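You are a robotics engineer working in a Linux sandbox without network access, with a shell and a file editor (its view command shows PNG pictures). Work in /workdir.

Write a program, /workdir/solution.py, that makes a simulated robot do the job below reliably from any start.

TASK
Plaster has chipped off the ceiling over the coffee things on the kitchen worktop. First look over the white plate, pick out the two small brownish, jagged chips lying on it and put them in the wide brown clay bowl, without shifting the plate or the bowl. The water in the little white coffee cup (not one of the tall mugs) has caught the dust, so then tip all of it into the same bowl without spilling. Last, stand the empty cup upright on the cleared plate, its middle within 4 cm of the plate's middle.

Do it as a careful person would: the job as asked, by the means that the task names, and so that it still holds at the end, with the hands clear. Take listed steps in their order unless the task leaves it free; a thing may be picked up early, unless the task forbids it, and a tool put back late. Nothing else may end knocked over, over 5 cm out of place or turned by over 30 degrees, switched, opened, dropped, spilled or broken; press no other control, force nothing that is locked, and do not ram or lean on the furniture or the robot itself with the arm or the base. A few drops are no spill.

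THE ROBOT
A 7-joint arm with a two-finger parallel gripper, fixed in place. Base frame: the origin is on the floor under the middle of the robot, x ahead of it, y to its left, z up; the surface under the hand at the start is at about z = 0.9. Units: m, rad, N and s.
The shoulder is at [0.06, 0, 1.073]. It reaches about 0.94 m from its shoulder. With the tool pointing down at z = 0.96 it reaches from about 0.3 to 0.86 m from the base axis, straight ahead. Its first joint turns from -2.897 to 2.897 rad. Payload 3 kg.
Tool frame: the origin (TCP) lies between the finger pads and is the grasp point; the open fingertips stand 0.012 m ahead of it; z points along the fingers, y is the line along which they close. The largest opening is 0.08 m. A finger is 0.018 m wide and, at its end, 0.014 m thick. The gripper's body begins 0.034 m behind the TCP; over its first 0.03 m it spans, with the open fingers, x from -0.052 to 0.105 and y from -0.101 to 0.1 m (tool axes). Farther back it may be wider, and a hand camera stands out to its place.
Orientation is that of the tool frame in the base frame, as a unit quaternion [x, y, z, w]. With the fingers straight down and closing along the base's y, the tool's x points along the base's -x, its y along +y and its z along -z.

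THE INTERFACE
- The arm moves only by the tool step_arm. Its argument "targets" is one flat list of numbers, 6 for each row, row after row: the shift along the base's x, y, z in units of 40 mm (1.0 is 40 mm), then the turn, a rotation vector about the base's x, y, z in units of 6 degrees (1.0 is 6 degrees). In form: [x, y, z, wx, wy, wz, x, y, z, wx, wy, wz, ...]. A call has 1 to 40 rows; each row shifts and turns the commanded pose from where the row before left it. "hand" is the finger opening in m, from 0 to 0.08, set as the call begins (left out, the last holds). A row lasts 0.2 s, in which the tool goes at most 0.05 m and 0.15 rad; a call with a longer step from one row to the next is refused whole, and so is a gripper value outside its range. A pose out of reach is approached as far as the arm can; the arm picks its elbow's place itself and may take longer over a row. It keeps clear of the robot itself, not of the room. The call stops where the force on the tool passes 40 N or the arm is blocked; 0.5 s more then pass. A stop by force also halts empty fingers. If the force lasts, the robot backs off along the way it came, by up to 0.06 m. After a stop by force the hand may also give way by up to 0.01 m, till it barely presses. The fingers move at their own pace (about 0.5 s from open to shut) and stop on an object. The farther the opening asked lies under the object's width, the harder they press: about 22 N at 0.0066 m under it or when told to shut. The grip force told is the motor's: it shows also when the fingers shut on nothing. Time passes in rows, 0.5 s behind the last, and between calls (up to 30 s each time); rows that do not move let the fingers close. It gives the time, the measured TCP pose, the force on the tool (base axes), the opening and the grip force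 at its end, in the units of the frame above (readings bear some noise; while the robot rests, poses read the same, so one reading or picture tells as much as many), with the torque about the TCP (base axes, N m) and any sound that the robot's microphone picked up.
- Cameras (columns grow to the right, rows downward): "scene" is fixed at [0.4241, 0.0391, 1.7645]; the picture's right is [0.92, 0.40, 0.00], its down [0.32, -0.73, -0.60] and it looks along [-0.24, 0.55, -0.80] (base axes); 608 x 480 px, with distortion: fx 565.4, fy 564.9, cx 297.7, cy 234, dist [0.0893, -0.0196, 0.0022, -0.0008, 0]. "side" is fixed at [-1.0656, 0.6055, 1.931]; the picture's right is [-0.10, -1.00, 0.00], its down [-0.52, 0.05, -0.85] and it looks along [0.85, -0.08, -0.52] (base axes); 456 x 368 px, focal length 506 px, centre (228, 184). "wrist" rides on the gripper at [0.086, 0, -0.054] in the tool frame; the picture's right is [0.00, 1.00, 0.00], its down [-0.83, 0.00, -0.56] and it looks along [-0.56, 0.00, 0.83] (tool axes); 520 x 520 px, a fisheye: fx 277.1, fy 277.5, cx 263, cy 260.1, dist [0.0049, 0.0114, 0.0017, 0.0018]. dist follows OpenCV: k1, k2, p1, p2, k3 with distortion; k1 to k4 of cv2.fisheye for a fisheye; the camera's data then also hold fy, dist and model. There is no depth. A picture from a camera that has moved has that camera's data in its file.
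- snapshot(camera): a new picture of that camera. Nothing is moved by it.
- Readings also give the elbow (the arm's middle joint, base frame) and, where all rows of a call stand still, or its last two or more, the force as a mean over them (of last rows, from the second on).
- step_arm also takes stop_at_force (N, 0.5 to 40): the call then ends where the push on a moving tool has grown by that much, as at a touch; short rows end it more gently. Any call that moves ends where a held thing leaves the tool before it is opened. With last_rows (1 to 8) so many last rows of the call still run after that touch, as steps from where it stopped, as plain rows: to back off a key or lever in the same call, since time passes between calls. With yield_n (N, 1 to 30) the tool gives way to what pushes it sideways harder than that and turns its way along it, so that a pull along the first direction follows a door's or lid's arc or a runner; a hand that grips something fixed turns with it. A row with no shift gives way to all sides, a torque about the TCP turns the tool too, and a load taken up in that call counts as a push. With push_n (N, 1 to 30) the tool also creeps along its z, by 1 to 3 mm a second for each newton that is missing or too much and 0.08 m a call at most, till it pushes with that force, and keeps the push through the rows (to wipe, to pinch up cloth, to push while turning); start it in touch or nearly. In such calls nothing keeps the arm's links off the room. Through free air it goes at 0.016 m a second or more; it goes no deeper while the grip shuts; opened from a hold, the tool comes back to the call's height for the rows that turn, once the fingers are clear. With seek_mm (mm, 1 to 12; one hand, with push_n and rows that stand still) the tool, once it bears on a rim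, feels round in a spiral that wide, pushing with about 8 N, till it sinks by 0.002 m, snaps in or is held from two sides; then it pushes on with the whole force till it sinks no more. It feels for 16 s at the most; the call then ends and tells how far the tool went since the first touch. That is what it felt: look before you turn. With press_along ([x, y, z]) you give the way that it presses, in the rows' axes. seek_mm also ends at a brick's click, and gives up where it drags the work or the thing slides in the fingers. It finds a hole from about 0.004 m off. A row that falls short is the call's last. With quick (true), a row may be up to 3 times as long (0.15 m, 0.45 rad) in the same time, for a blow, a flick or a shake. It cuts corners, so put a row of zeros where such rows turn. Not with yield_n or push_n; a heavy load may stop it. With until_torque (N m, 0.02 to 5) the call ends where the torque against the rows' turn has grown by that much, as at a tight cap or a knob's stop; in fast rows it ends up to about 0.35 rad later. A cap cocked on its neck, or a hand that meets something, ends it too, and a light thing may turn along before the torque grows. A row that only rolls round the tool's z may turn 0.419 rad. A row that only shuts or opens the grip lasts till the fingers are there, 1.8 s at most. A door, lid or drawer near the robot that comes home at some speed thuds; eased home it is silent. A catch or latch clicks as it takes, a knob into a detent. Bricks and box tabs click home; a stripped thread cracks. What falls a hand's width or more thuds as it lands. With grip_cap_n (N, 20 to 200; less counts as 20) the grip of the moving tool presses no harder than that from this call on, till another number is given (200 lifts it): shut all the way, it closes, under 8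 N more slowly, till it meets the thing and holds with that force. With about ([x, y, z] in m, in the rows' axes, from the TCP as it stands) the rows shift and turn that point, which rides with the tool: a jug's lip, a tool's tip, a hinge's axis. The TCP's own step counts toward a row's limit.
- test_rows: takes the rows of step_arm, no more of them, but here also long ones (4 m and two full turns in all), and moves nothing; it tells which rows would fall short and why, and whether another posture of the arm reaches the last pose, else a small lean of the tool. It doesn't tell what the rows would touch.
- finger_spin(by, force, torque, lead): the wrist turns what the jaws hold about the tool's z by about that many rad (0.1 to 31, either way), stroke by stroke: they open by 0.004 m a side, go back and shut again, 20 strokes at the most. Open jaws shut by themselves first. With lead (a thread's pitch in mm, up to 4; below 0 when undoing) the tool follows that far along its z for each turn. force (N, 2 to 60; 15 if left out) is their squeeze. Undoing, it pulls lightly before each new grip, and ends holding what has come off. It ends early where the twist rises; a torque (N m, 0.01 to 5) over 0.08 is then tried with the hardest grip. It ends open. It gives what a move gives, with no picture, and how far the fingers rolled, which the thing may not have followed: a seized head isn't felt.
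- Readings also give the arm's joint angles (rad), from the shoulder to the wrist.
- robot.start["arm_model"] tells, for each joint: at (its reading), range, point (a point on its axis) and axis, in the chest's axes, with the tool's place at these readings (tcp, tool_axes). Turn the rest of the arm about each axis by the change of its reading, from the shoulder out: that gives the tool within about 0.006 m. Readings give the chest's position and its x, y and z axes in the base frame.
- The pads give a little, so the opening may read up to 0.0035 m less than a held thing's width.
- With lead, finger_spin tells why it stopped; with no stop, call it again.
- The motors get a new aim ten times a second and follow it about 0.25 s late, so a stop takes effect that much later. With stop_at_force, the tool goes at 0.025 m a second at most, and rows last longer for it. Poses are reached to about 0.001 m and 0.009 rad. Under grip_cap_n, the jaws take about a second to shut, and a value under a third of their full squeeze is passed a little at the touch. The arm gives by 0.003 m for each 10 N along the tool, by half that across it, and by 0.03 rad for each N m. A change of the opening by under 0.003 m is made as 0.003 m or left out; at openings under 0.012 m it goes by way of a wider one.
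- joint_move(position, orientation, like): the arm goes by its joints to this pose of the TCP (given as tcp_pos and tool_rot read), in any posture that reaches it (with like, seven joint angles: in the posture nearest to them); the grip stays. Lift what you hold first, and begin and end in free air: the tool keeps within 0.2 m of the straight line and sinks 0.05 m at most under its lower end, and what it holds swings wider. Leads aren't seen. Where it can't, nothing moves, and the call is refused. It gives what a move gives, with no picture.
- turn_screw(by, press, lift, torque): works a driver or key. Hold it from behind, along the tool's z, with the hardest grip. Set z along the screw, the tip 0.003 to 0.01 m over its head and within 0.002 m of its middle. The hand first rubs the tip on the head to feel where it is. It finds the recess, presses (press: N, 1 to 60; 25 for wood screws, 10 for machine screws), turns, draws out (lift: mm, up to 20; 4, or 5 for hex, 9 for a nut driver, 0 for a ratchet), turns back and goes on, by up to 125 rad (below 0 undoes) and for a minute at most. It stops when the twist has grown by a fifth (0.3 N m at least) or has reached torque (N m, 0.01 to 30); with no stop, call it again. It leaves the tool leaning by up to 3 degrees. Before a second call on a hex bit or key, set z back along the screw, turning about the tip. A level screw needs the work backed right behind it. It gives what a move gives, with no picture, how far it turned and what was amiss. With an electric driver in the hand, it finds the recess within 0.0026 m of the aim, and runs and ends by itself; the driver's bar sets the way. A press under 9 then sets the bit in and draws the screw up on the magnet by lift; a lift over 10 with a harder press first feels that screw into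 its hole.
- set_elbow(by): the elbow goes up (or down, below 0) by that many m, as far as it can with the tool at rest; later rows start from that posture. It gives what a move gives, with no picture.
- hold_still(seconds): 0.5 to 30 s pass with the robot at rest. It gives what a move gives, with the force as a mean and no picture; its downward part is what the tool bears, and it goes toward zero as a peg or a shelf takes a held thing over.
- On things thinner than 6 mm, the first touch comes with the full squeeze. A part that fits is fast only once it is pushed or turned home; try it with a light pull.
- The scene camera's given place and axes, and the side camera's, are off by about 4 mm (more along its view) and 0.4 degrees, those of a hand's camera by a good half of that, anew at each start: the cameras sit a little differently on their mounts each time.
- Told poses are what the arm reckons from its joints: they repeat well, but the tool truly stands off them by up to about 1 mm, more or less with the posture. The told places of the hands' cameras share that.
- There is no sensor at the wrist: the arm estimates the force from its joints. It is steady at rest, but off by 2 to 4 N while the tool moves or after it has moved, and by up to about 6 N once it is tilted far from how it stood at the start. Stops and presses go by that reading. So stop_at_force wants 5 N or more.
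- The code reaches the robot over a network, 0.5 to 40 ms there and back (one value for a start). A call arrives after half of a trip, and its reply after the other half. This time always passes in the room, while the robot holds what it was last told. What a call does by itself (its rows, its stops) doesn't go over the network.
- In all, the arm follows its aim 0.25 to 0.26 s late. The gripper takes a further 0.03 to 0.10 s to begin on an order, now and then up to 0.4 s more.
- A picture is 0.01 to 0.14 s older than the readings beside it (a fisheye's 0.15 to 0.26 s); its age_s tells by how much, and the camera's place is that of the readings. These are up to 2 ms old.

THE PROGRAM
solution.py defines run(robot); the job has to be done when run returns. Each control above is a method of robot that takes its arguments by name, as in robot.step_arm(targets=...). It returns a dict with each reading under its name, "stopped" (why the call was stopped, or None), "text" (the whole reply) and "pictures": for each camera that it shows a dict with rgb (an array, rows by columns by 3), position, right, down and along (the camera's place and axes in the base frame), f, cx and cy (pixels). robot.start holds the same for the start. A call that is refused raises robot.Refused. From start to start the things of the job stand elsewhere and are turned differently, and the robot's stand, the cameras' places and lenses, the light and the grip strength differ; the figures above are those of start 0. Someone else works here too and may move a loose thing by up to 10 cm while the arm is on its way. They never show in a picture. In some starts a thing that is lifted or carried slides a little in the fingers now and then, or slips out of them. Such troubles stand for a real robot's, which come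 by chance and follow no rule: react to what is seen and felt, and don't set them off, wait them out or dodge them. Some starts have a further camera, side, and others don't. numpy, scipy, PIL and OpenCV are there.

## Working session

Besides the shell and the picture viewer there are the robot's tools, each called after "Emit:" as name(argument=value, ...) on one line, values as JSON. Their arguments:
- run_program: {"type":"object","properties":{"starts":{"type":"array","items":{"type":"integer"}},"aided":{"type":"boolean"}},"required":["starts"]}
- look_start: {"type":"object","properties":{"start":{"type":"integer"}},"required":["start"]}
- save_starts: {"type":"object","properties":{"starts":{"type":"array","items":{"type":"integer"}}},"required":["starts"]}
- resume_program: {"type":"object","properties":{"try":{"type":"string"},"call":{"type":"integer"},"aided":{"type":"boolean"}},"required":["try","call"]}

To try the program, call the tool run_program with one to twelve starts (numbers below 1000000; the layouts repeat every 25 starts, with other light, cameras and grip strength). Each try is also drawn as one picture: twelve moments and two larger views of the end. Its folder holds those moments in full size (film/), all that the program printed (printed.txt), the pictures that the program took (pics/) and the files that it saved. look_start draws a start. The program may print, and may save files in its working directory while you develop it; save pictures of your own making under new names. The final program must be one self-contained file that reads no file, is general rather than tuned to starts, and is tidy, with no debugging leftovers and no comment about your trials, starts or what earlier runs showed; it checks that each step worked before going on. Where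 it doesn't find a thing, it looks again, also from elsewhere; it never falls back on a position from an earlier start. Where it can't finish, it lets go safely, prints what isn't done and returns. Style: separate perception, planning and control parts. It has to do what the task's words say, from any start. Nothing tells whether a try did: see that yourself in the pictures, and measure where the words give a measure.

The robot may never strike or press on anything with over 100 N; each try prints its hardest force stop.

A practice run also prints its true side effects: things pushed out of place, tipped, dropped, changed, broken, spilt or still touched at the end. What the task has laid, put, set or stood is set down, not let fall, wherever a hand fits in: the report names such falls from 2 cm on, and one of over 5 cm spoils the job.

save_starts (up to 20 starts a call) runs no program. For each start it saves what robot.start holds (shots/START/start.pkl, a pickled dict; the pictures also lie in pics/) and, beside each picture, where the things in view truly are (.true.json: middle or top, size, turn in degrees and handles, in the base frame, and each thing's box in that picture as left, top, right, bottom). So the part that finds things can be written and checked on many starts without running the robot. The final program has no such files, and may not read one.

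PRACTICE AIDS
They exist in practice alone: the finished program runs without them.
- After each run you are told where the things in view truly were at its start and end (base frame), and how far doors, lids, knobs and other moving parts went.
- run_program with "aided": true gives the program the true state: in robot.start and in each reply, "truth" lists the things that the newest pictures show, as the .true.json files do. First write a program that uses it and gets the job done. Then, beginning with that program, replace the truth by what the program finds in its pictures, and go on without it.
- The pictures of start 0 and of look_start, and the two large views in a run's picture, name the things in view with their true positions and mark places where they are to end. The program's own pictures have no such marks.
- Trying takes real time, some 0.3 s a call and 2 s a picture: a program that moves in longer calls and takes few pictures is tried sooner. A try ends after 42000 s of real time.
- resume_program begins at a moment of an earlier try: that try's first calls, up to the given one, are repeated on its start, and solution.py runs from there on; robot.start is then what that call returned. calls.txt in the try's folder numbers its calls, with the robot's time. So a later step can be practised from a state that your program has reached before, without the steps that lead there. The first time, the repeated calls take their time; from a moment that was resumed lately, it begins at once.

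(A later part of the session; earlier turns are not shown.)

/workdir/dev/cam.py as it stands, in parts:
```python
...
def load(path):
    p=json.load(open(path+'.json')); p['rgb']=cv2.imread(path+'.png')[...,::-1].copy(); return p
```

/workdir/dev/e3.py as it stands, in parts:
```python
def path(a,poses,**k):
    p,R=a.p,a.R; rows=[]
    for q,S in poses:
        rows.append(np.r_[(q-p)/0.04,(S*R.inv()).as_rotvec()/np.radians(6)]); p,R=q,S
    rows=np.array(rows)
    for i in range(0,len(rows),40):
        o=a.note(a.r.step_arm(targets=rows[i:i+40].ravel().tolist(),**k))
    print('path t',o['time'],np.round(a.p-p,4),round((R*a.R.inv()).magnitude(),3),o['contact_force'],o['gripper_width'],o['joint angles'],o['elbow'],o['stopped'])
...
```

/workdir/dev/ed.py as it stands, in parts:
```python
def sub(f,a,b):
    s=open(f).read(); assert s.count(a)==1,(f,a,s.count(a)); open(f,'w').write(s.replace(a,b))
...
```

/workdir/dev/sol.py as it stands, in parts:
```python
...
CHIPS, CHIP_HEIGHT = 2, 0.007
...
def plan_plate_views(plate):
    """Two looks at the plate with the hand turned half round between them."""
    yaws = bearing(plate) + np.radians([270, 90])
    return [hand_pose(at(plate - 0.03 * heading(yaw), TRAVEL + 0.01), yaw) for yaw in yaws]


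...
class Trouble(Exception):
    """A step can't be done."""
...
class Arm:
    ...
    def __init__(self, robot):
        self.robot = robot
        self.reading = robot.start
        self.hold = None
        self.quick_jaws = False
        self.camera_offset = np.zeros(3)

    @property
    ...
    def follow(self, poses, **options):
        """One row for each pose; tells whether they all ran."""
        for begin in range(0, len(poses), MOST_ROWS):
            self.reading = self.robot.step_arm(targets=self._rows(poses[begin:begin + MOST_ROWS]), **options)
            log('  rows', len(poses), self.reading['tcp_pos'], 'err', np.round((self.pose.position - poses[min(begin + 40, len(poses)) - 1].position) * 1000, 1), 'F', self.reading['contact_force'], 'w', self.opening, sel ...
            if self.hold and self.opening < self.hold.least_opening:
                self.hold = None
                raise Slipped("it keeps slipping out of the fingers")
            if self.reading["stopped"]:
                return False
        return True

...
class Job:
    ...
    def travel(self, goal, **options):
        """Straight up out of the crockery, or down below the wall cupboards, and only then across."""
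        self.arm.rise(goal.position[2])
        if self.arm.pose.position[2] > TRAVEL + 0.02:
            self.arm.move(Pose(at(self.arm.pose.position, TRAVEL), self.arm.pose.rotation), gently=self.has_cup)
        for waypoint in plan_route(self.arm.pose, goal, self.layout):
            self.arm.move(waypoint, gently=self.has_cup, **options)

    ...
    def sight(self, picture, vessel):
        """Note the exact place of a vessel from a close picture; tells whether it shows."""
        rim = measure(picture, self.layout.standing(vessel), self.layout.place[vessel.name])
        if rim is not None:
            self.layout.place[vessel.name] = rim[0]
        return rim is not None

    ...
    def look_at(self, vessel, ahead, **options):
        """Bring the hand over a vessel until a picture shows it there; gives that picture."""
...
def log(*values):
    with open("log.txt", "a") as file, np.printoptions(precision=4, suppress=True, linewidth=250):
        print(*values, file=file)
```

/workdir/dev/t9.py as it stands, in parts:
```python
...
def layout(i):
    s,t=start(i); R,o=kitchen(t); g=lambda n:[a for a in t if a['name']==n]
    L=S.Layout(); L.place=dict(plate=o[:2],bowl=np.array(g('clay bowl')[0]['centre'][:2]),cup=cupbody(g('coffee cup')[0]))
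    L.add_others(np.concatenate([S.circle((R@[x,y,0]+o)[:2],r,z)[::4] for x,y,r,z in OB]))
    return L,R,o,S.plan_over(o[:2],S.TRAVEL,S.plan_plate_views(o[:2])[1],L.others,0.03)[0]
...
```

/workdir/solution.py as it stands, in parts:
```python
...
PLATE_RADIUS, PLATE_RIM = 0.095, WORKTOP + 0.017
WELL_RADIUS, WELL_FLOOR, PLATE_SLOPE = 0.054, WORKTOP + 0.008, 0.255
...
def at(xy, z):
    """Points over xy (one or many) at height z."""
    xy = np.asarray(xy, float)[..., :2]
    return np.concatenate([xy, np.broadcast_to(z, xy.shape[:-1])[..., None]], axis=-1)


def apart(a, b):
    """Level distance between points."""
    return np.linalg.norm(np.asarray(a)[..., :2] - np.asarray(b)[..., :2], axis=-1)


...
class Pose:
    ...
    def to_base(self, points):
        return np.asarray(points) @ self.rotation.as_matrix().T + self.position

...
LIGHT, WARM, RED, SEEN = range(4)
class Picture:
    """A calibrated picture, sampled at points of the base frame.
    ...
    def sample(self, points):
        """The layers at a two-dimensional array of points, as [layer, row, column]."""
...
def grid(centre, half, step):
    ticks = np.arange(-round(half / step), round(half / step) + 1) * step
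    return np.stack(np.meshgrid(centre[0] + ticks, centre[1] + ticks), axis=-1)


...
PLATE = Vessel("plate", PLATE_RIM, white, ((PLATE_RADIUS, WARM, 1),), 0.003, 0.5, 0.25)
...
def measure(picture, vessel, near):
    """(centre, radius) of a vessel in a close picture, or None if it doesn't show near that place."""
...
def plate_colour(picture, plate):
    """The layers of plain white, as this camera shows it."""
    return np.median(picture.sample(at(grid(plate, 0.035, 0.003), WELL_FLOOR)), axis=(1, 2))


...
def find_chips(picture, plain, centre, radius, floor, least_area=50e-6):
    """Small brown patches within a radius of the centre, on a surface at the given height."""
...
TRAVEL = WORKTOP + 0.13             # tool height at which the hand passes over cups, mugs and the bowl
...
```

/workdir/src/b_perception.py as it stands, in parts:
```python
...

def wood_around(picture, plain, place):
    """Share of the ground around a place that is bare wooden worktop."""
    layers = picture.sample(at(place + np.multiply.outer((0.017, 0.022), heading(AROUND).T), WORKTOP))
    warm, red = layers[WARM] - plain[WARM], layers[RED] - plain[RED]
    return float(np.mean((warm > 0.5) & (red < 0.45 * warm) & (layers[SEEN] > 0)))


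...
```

View /tmp/v1.png

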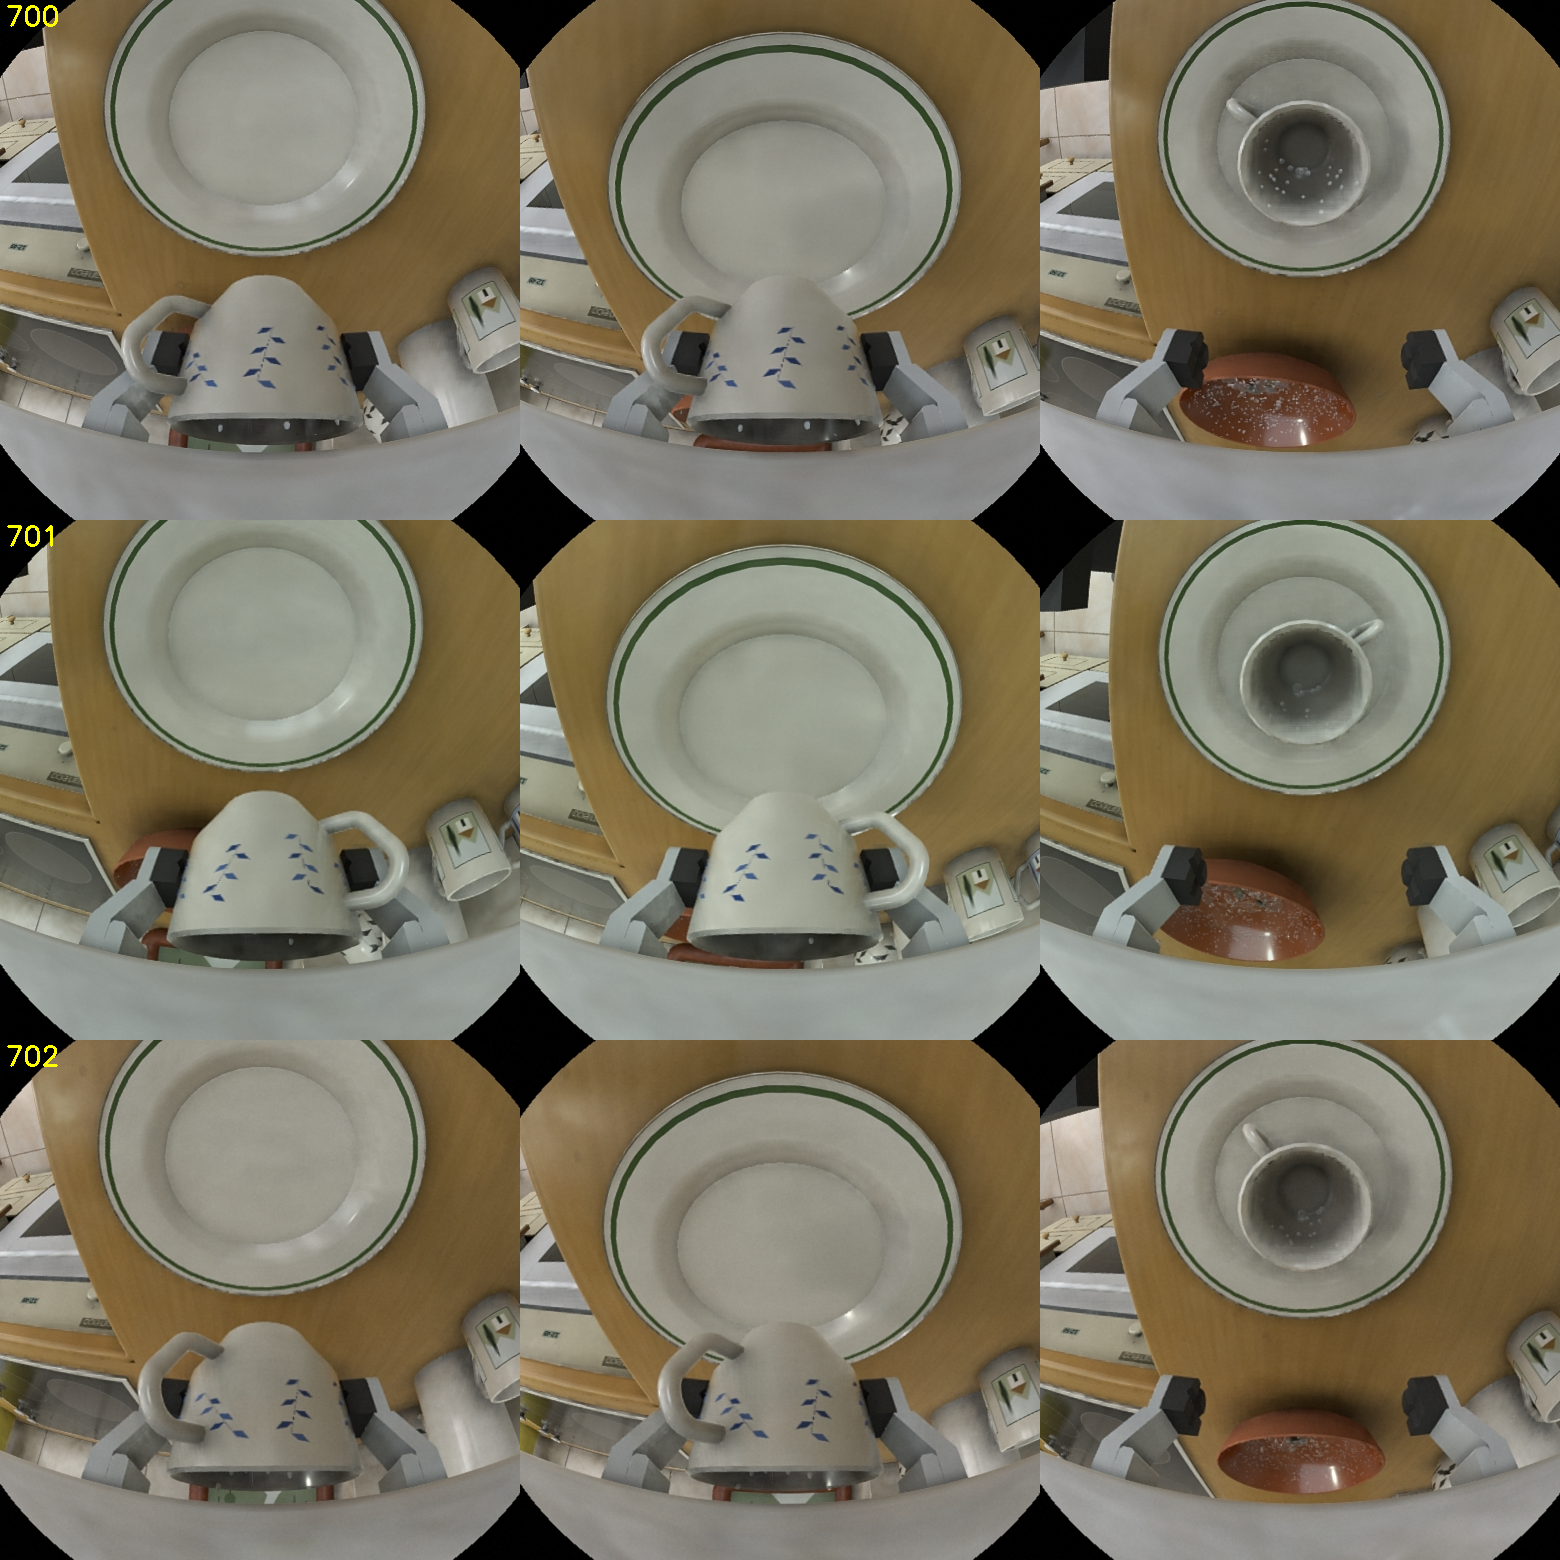

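```bash
cd /workdir; cat > dev/verify.py <<'EOF'
"""Per run: the bowl just before the pour, the plate before the cup comes down, the cup at the end."""
import sys, glob
import numpy as np, cv2
tag = sys.argv[1]; out = sys.argv[2]
tiles=[]
def redness(im):
    f=im.astype(float)+6
    m=(np.log(f[...,2]/f[...,1])>0.42)&(im[...,2]>50)
    n,l,st,c=cv2.connectedComponentsWithStats(m.astype(np.uint8))
    if n<2: return 0,(260,260)
    k=1+st[1:,4].argmax()
    return st[k,4],c[k]
for d in sorted(glob.glob(f'runs/{tag}_start*')):
    pics = [cv2.imread(p) for p in sorted(glob.glob(d+'/pics/*_wrist.png'))]
    bowl=[(im,redness(im)) for im in pics]
    bowl=[(im,c) for im,(a,c) in bowl if a>25000]
    im,c=bowl[-1]
    x,y=int(np.clip(c[0],130,390)),int(np.clip(c[1],130,390))
    a=im[y-130:y+130,x-130:x+130]
    b=cv2.resize(pics[-1][0:340,90:430],(260,260))
    t=np.hstack([a,b]); cv2.putText(t,d.split('start')[1],(5,22),0,0.7,(0,255,255),2)
    tiles.append(t)
while len(tiles)%3: tiles.append(np.zeros_like(tiles[0]))
cv2.imwrite(out,np.vstack([np.hstack(tiles[i:i+3]) for i in range(0,len(tiles),3)]))
EOF
python dev/verify.py 070 /tmp/v2.png
```

```text
(no output)
```

View /tmp/v2.png

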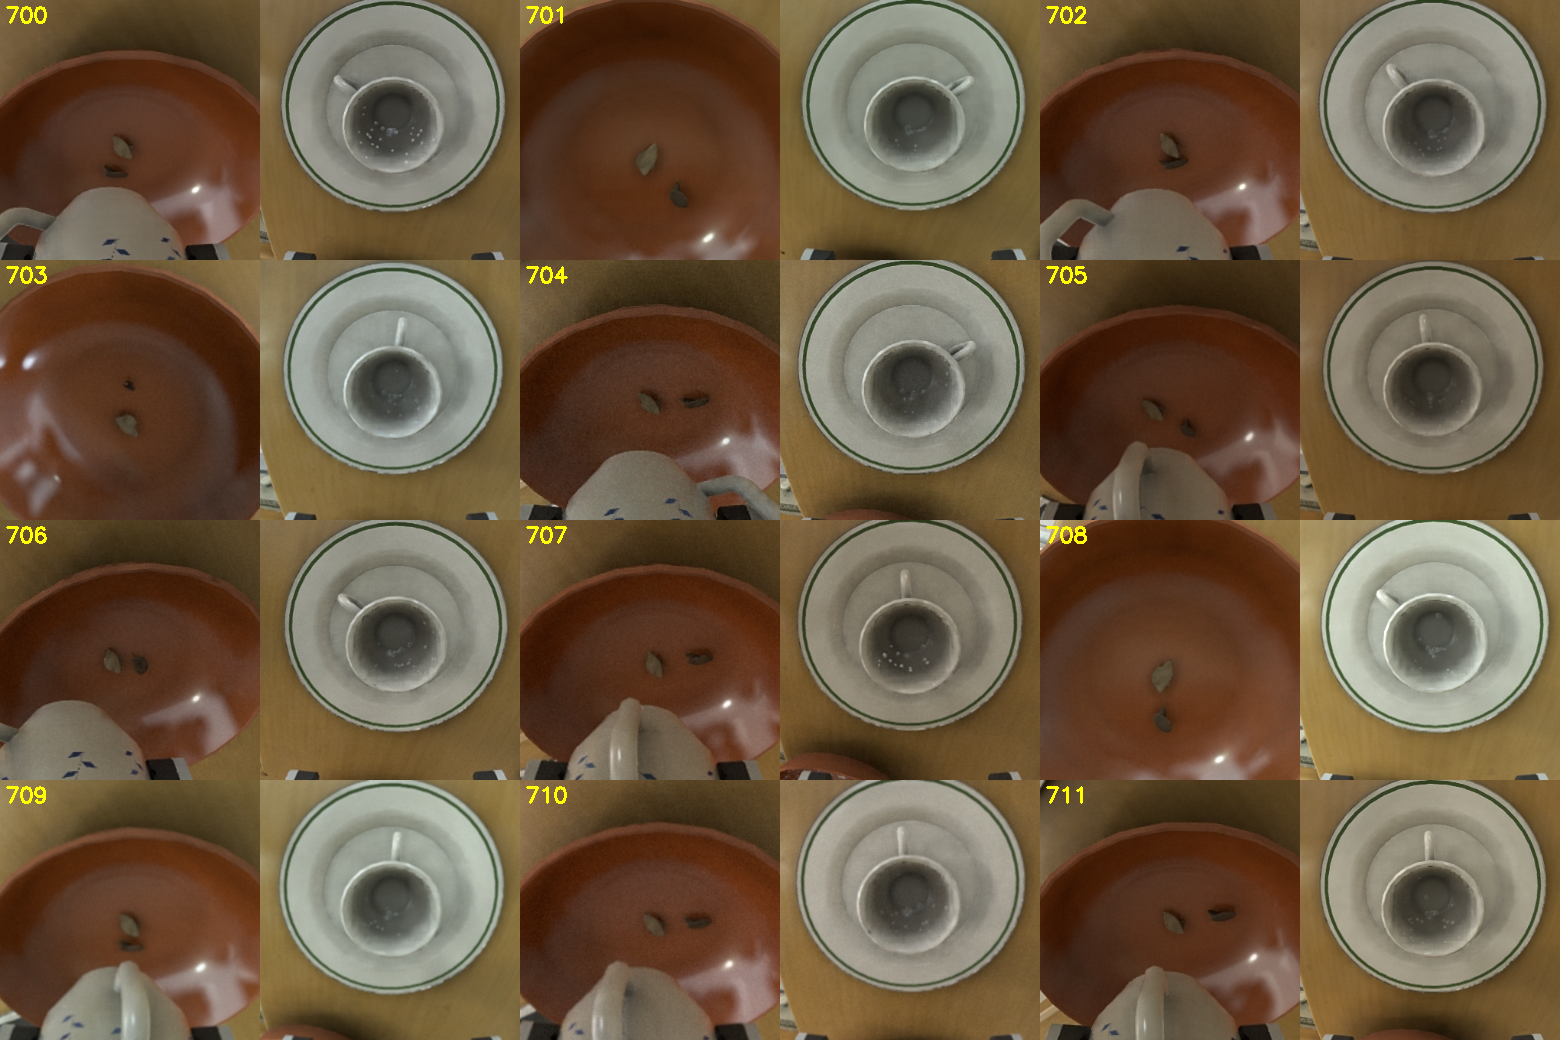

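```bash
cd /workdir; cat runs/080_start703/printed.txt | head -40; ls runs/070_start703/pics/*.png
```

```text
spin 5.2 u0.3 11.6 0.1 
time: 85.6
tcp_pos: [0.2907, 0.5488, 0.9208]
tool_rot: [-0.238, 0.971, 0.0, -0.002]
contact_force: [-0.5, -0.2, -1.0]
mean force: [-0.52, -0.24, -1.15]
moment: [0.02, 0.02, -0.09]
gripper_width: 0.0116
gripper_force: 0.1
joint angles: [1.426, 0.342, -0.264, 2.037, 0.129, 0.78, 0.606]
elbow: [0.1071, 0.1762, 1.344]
chest position: [-0.0, -0.0, 1.073]
chest axes: [[1.0, 0.0, 0.0], [0.0, 1.0, 0.0], [0.0, 0.0, 1.0]]
heard: crash
fingers rolled: -0.105
strokes: 1
up 6.5 u20.5 11.6 0.0 
hold 12.0 u20.4 11.6 0.0 
runs/070_start703/pics/000_scene.png
runs/070_start703/pics/000_side.png
runs/070_start703/pics/000_wrist.png
runs/070_start703/pics/002_scene.png
runs/070_start703/pics/004_wrist.png
runs/070_start703/pics/006_wrist.png
runs/070_start703/pics/008_wrist.png
runs/070_start703/pics/011_wrist.png
runs/070_start703/pics/013_wrist.png
runs/070_start703/pics/014_scene.png
runs/070_start703/pics/015_scene.png
runs/070_start703/pics/016_scene.png
runs/070_start703/pics/017_side.png
runs/070_start703/pics/020_wrist.png
runs/070_start703/pics/023_wrist.png
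runs/070_start703/pics/029_wrist.png
runs/070_start703/pics/032_wrist.png
runs/070_start703/pics/035_wrist.png
runs/070_start703/pics/042_wrist.png
runs/070_start703/pics/048_wrist.png
runs/070_start703/pics/051_wrist.png
runs/070_start703/pics/054_wrist.png
runs/070_start703/pics/061_wrist.png
runs/070_start703/pics/068_wrist.png
runs/070_start703/pics/070_wrist.png
runs/070_start703/pics/073_wrist.png
runs/070_start703/pics/075_wrist.png
runs/070_start703/pics/078_wrist.png
runs/070_start703/pics/081_wrist.png
runs/070_start703/pics/083_wrist.png
runs/070_start703/pics/086_wrist.png
runs/070_start703/pics/088_wrist.png
runs/070_start703/pics/092_wrist.png
runs/070_start703/pics/095_wrist.png
runs/070_start703/pics/097_wrist.png
runs/070_start703/pics/099_wrist.png
runs/070_start703/pics/102_wrist.png
runs/070_start703/pics/104_wrist.png
runs/070_start703/pics/107_wrist.png
runs/070_start703/pics/115_wrist.png
runs/070_start703/pics/147_wrist.png
runs/070_start703/pics/150_wrist.png
runs/070_start703/pics/156_wrist.png
```

```bash
cd /workdir; python - <<'EOF'
import cv2,glob,numpy as np
ps=sorted(glob.glob('runs/070_start703/pics/*_wrist.png'))[7:]
ts=[]
for p in ps:
    im=cv2.resize(cv2.imread(p),(260,260),interpolation=cv2.INTER_AREA); cv2.putText(im,p[-13:-10],(5,20),0,0.6,(0,255,255),2); ts.append(im)
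while len(ts)%6: ts.append(np.zeros_like(ts[0]))
cv2.imwrite('/tmp/v3.png',np.vstack([np.hstack(ts[i:i+6]) for i in range(0,len(ts),6)]))
EOF
```

```text
(no output)
```

View /tmp/v3.png

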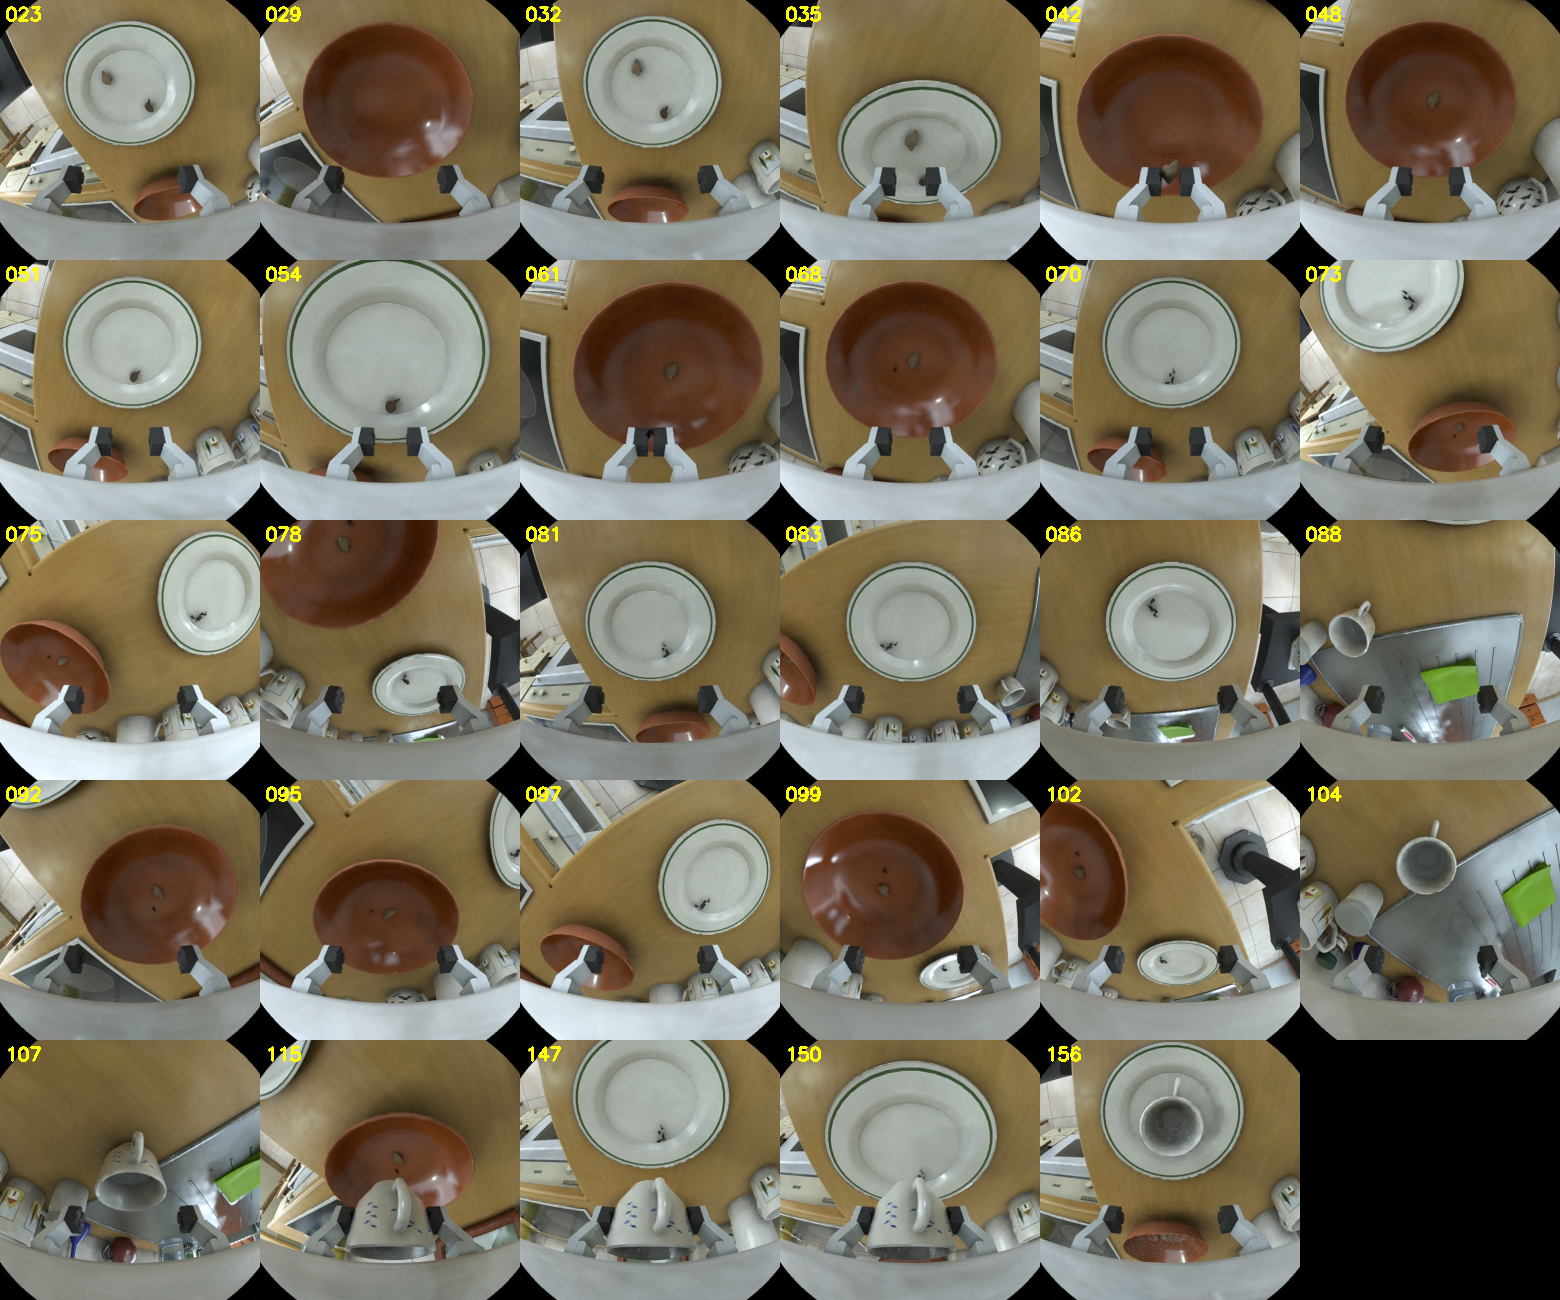

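```bash
cd /workdir; ls -d runs/*/pics | awk -F/ '{print substr($2,1,3)}' | uniq -c | tr '\n' ' '; echo; cat runs/070_start703/pics/070_wrist.json | head -c 700; echo; cat dev/build.sh; cat dev/ed.py; grep -n "def tool_of\|def load" -A8 dev/*.py | head -50
```

```text
      1 008       3 064       3 065       3 066       1 067       3 068       1 069      12 070       1 071       1 072       1 073       1 074       1 075       1 076       1 077       1 079       1 080 
{"position": [0.2102, 0.5082, 1.0858], "right": [-0.4135, 0.9105, 0.0031], "down": [0.7524, 0.3398, 0.5644], "along": [0.5127, 0.2357, -0.8256], "f": 277.1, "cx": 263.0, "cy": 260.1, "fy": 277.5, "dist": [0.0049, 0.0114, 0.0017, 0.0018], "model": "fisheye", "age_s": 0.182}
cd /workdir; cat src/[a-z]_*.py > dev/sol.py
def sub(f,a,b):
    s=open(f).read(); assert s.count(a)==1,(f,a,s.count(a)); open(f,'w').write(s.replace(a,b))
A,B,C,D,J=['/workdir/src/'+n for n in ('a_head.py','b_perception.py','c_planning.py','d_control.py','e_job.py')]
dev/cam.py:32:def load(path):
dev/cam.py-33-    p=json.load(open(path+'.json')); p['rgb']=cv2.imread(path+'.png')[...,::-1].copy(); return p
```

```bash
cd /workdir; grep -n "def chips_on_plate" -B2 -A10 src/e_job.py; grep -n "def clear_plate" -A32 src/e_job.py; cat src/f_debug.py; cat dev/final.py
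```

```text
126-    # The chips
127-
128:    def chips_on_plate(self):
129-        """The chips on the plate, from its middle outward."""
130-        picture, plate = self.look_at(PLATE, 0.03), self.layout.place["plate"]
131-        chips = find_chips(picture, self.plain, plate, PLATE_RADIUS, WELL_FLOOR)
132-        return sorted(chips, key=lambda chip: apart(chip.centre, plate))
133-
134-    def chips_in_bowl(self):
135-        picture = self.look_at(BOWL, 0.015)
136-        return find_chips(picture, self.plain, self.layout.place["bowl"], 0.07, BOWL_FLOOR)
137-
138-    def chips_on_worktop(self, centre, radius, least_wood):
209:    def clear_plate(self):
210-        """Move chips until the plate is bare and the bowl has them all."""
211-        self.arm.try_jaws(CHIP_FORCE)
212-        misses = laid = 0
213-        for _ in range(16):
214-            lying, chips = self.chips_in_bowl(), self.chips_on_plate()
215-            log('in bowl', len(lying), 'on plate', [c.centre for c in chips])
216-            if not chips and len(lying) < CHIPS:
217-                chips = self.stray_chips()
218-            if not chips:
219-                # Two chips that touch show as one.
220-                if len(lying) >= CHIPS or lying and laid >= CHIPS:
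221-                    return
222-                raise Trouble("a chip is nowhere to be seen")
223-            chip = chips.pop(misses // 2 % len(chips))
224-            try:
225-                if self.pick_chip(chip, chips, 0.002 * (misses % 3)):
226-                    self.lay_chip(lying)
227-                    misses, laid = 0, laid + 1
228-                else:
229-                    misses += 1
230-            except Slipped:
231-                print("A chip slipped out of the fingers.")
232-                log('EVENT chip slipped', self.arm.pose.position)
233-        raise Trouble("a chip can't be picked up")
234-
235-    # The cup
236-
237-    def pick_cup(self, picture):
238-        """Grip the cup that the picture shows and lift it; tells whether it is held."""
239-        handle = find_handle(picture, self.layout.place["cup"], self.layout.standing(CUP).rim)
240-        grasp = first(plan_cup_grasps(handle, self.arm.pose, self.layout), "the cup is out of reach")
241-        log('handle', np.degrees(handle), 'grasp', np.degrees(hand_angles(grasp)), 'twist', np.degrees(twist(grasp)), 'gap', clearance(grasp, self.layout.obstacles(without=(CUP,))))


def log(*values):
    with open("log.txt", "a") as file, np.printoptions(precision=4, suppress=True, linewidth=250):
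        print(*values, file=file)
import ast,glob,re,builtins
text=''.join(open(f).read() for f in sorted(glob.glob('/workdir/src/[a-e]_*.py')))
text=text.replace('''        height = self.arm.lower(goal, overshoot=0.012, creep=0.028)
''','''        self.arm.lower(goal, overshoot=0.012, creep=0.028)
''')
text=''.join(l for l in text.splitlines(True) if not l.lstrip().startswith('log('))
tree=ast.parse(text)
open('/workdir/solution.py','w').write(text)
loads={n.id for n in ast.walk(tree) if isinstance(n,ast.Name) and isinstance(n.ctx,ast.Load)}|{n.attr for n in ast.walk(tree) if isinstance(n,ast.Attribute) and isinstance(n.ctx,ast.Load)}
stores={n.id for n in ast.walk(tree) if isinstance(n,ast.Name) and isinstance(n.ctx,ast.Store)}|{n.name for n in ast.walk(tree) if isinstance(n,(ast.FunctionDef,ast.ClassDef))}|{a.asname or a.name for n in ast.walk(tree) if isinstance(n,(ast.Import,ast.ImportFrom)) for a in n.names}|{n.attr for n in ast.walk(tree) if isinstance(n,ast.Attribute) and isinstance(n.ctx,ast.Store)}
print('unused',sorted(stores-loads))
args={n.arg for n in ast.walk(tree) if isinstance(n,ast.arg)}|{n.name for n in ast.walk(tree) if isinstance(n,ast.ExceptHandler)}
print('undefined',sorted({n.id for n in ast.walk(tree) if isinstance(n,ast.Name) and isinstance(n.ctx,ast.Load)}-stores-args-set(dir(builtins))))
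for f in ast.walk(tree):
    if isinstance(f,ast.FunctionDef):
        l={n.id for n in ast.walk(f) if isinstance(n,ast.Name) and isinstance(n.ctx,ast.Load)}
        s={n.id for n in ast.walk(f) if isinstance(n,ast.Name) and isinstance(n.ctx,ast.Store)}|{n.arg for n in ast.walk(f) if isinstance(n,ast.arg)}
        if s-l-{'_','self'}: print(f.name,s-l-{'_','self'})
print(len(text.splitlines()),'lines; long:',[(i+1,len(l)) for i,l in enumerate(text.splitlines()) if len(l)>120])
```

```bash
cd /workdir; cat > dev/t40.py <<'EOF'
"""Dark area on the plate, in every overhead picture of it."""
import sys, glob
sys.path.insert(0,'/workdir/dev'); sys.path.insert(0,'/workdir')
from cam import load
from solution import *
CAM=np.array([[0,1,0],[-0.83,0,-0.56],[-0.56,0,0.83]],float); CAM/=np.linalg.norm(CAM,axis=1)[:,None]
def pic(path):
    d=load(path); A=np.array([d['right'],d['down'],d['along']])
    R=Rotation.from_matrix(A.T@np.linalg.inv(CAM.T))
    tool=Pose(np.array(d['position'])-R.apply([0.086,0,-0.054]),R)
    return Picture(d,tool,0.03),tool
for d in sorted(glob.glob('runs/070_start*')+glob.glob('runs/06[4-9]_start*')):
    out=[]
    for p in sorted(glob.glob(d+'/pics/*_wrist.png')):
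        P,tool=pic(p[:-4])
        if abs(tool.position[2]-TRAVEL)>0.003: continue
        aim=tool.to_base([0.03,0,0])[:2]
        m=measure(P,PLATE,aim)
        if m is None or apart(m[0],aim)>0.03: continue
        plate=m[0]; plain=plate_colour(P,plate)
        n=len(find_chips(P,plain,plate,PLATE_RADIUS,WELL_FLOOR))
        if n: continue
        step=0.0006
        places=grid(plate,0.08,step); r=apart(places,plate)
        L=P.sample(at(places,WELL_FLOOR+PLATE_SLOPE*np.maximum(r-WELL_RADIUS,0)))
        dark=(L[LIGHT]-plain[LIGHT]); ok=(r<0.078)&(L[SEEN]>0)
        out.append(f"{p[-13:-10]}:min{dark[ok].min():.2f},a{(ok&(dark<-0.6)).sum()*step**2*1e6:.0f}")
    print(d[5:],' '.join(out[-12:]))
EOF
python dev/t40.py
```

```text
064_start600 
064_start611 
064_start624 
065_start600 
065_start611 
065_start624 
066_start600 
066_start605 
066_start610 
067_start610 183:min-0.27,a0 228:min-0.30,a0 237:min-0.71,a71
068_start603 
068_start610 
068_start612 
069_start612 183:min-0.32,a0 226:min-0.34,a0 235:min-0.64,a25
070_start700 070:min-0.37,a0 123:min-0.40,a0 132:min-0.68,a47
070_start701 070:min-0.30,a0 118:min-0.30,a0 127:min-0.70,a31
070_start702 071:min-0.31,a0 114:min-0.32,a0 123:min-0.70,a46
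070_start703 070:min-1.51,a84 147:min-1.67,a102 156:min-0.70,a53
070_start704 076:min-0.34,a0 129:min-0.35,a0 138:min-0.71,a40
070_start705 085:min-0.30,a0 122:min-0.33,a0 131:min-0.69,a79
070_start706 069:min-0.32,a0 118:min-0.33,a0 127:min-0.71,a81
070_start707 070:min-0.38,a0 125:min-0.37,a0 134:min-0.74,a85
070_start708 069:min-0.29,a0 120:min-0.29,a0 129:min-0.61,a6
070_start709 069:min-0.30,a0 123:min-0.29,a0 132:min-0.66,a16
070_start710 070:min-0.31,a0 117:min-0.30,a0 126:min-0.71,a20
070_start711 069:min-0.31,a0 116:min-0.35,a0 125:min-0.69,a40
```

```bash
cd /workdir
python - <<'EOF'
import sys; sys.path.insert(0,'dev')
from ed import *
sub(B,'''def wood_around(''','''def is_bare(picture, plain, plate):
    """Whether nothing dark, not even crumbs, lies on the plate inside its coloured ring."""
    step, radius = 0.0006, 0.075
    places = grid(plate, radius, step)
    layers = picture.sample(at(places, WELL_FLOOR))
    dark = (layers[LIGHT] < plain[LIGHT] - 0.8) & (layers[SEEN] > 0) & (apart(places, plate) < radius)
    return dark.sum() * step ** 2 < 15e-6


def wood_around(''')
sub(J,'''    def chips_on_plate(self):
        """The chips on the plate, from its middle outward."""
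        picture, plate = self.look_at(PLATE, 0.03), self.layout.place["plate"]
        chips = find_chips(picture, self.plain, plate, PLATE_RADIUS, WELL_FLOOR)
        return sorted(chips, key=lambda chip: apart(chip.centre, plate))
''','''    def plate_pictures(self):
        """Close pictures of the plate from ever more sides."""
        yield self.look_at(PLATE, 0.03)
        for view in plan_plate_views(self.layout.place["plate"]):
            self.travel(view)
            picture = self.arm.picture()
            yield picture if self.sight(picture, PLATE) else self.look_at(PLATE, 0.03)

    def chips_on_plate(self):
        """The chips on the plate, from its middle outward; none only where it is seen to be bare."""
        for picture in self.plate_pictures():
            plate = self.layout.place["plate"]
            chips = find_chips(picture, self.plain, plate, PLATE_RADIUS, WELL_FLOOR)
            if chips or is_bare(picture, self.plain, plate):
                return sorted(chips, key=lambda chip: apart(chip.centre, plate))
        raise Trouble("crumbs too small to pick up lie on the plate")
''')
sub(J,'''                # Two chips that touch show as one.
                if len(lying) >= CHIPS or lying and laid >= CHIPS:
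                    return
                raise Trouble("a chip is nowhere to be seen")
''','''                # Two chips that touch show as one.
                if len(lying) >= CHIPS or lying and laid >= CHIPS and not self.arm.heard_crash:
                    return
                raise Trouble("a chip has broken" if self.arm.heard_crash else "a chip is nowhere to be seen")
''')
sub(D,'''        self.quick_jaws = False
''','''        self.quick_jaws = False
        self.heard_crash = False
''')
sub(D,'''            if self.hold and self.opening < self.hold.least_opening:
''','''            self.heard_crash |= "crash" in self.reading["text"]
            if self.hold and self.opening < self.hold.least_opening:
''')
EOF
sh dev/build.sh; cat dev/p16.py; echo ------; cat dev/p_att.py; echo ------; cat dev/c703.py; echo -----; cat dev/p21.py
```

```text
def series(robot, plate, bowl, offset, conds):
    job, arm = attach(robot, plate, bowl, offset); plate = job.layout.place['plate']
    home = plate + [0.0335, 0.019]
    for shift, turn, lean in conds:
        arm.move(hand_pose(at(arm.pose.position, max(arm.pose.position[2], 0.945)), hand_angles(arm.pose)[0]), hand=0.03)
        arm.move(hand_pose(at(home - 0.02 * heading(np.pi + 0.3), 0.97), np.pi + 0.3))
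        chips = sorted(find_chips(arm.picture(), job.plain, home, 0.035, WELL_FLOOR), key=lambda c: apart(c.centre, home))
        if not chips: print('gone'); return
        chip = chips[0]
        yaws = np.radians(np.arange(125, 275, 3)); yaw = yaws[np.argmin([np.ptp(chip.outline @ heading(y + np.pi / 2)) for y in yaws])] + np.radians(turn)
        across = heading(yaw + np.pi / 2); spread = (chip.outline - chip.centre) @ across
        grasp = hand_pose(at(chip.centre + across * (spread.max() + spread.min()) / 2 + shift * 0.001 * heading(yaw), 0.908), yaw, np.radians(lean))
        grasp = grasp.shifted(-grasp.rotation.apply([0, 0, FINGERTIP]) + 0.009 * abs(np.sin(np.radians(lean))) * UP)
        arm.move(grasp.shifted(0.014 * UP), hand=0.026)
        h = arm.lower(grasp, overshoot=0.004); out = [f's{shift} y{turn} l{lean}', np.round((chip.centre - plate) * 1e3).astype(int), round(np.degrees(yaw)), f't{h*1e3:.1f}']
        z = arm.pose.position[2]
        ok = arm.grip(20, 0.001); out += ['| up%.1f w%.1f g%.0f' % ((arm.pose.position[2] - z) * 1e3, arm.opening * 1e3, arm.reading['gripper_force'])]
        if ok:
            try:
                arm.move(grasp.shifted(0.02 * UP), gently=True)
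                back = hand_pose(at(plate + [0.016, 0.009] + shift * 0.001 * heading(np.radians(198)), 0.92 + h), np.radians(198 + turn))
                arm.move(back.shifted(0.02 * UP)); arm.follow([arm.pose] * 10); out += ['| w%.1f' % (arm.opening * 1e3)]
                home = plate + [0.016, 0.009]
                edge = arm.opening < 0.009; side = back.rotation.apply([0, 1, 0])
                if edge: back = back.shifted(-0.004 * side)
                arm.follow([back.shifted(z * UP) for z in np.arange(0.019, 0.0005, -0.001)], stop_at_force=6)
                arm.hold = None
                if edge: arm.follow([arm.pose.shifted(side * 0.003 * k + 0.002 * UP) for k in (1, 2, 3, 4)], hand=0.02)
            except Slipped:
                out += ['slipped']
        else:
            arm.follow([arm.pose.shifted(0.012 * UP)] * 2)
        arm.open(0.03); print(*out)

def run(robot):
    series(robot, [0.2118, 0.4804], [0.485, 0.503], [0.0001, -0.0018, 0.0016], [(s, y, 0) for _ in range(2) for y in (0, -15) for s in (7, 0, 10, 4)])
------

def attach(robot, plate, bowl, offset):
    job = Job(robot); arm = job.arm
    job.layout.place.update(plate=np.array(plate), bowl=np.array(bowl)); arm.camera_offset = np.array(offset)
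    arm.rise(); pic = job.look_at(PLATE, 0.03); job.plain = plate_colour(pic, job.layout.place['plate'])
    return job, arm

def st(arm):
    return 'z%.1f F%.0f w%.1f g%.0f' % ((arm.pose.position[2] - 0.92) * 1e3, arm.reading['contact_force'][2], arm.opening * 1e3, arm.reading['gripper_force'])

------

OFFSET, PLAIN, PLATE_AT = np.array([0.0027435699530097557, 0.0013452745627848134, -0.001507013074658445]), np.array([5.2044358253479, 0.0008106827735900879, -0.04273923486471176, 1.0]), np.array([0.26, 0.532])
-----

import os
METHOD = 'A'
def run(robot):
    arm = Arm(robot); rng = np.random.default_rng(int.from_bytes(os.urandom(4), 'little'))
    d = rng.uniform(-0.0006, 0.0006, 2)
    grasp = hand_pose(at(arm.pose.position[:2] + d, 0.92), hand_angles(arm.pose)[0])
    h = arm.lower(grasp, overshoot=0.004); out = [METHOD, np.round(d * 1e3, 1), f't{h*1e3:.1f}']
    base = arm.pose; t0 = arm.reading['time']
    def note():
        s = arm.reading['stopped'] or ''
        out.append('|%.2fs u%.1f w%.1f g%.0f%s' % (arm.reading['time'] - t0, (arm.pose.position[2] - base.position[2]) * 1e3, arm.opening * 1e3, arm.reading['gripper_force'], '!' if 'passed' in s else 'L' if s else ''))
    if METHOD == 'A':
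        arm.follow([base.shifted(z * UP) for z in (0, 0.006, 0.013, 0.02, 0.02)], hand=0.0, grip_cap_n=20); note()
    if METHOD == 'B':
        arm.follow([base.shifted(0.0002 * UP)], hand=0.0, grip_cap_n=20); note()
        arm.follow([base.shifted(z * UP) for z in (0.008, 0.016, 0.02)]); note()
    arm.follow([base.shifted(0.02 * UP)] * 8); note()
    print(*out)
```

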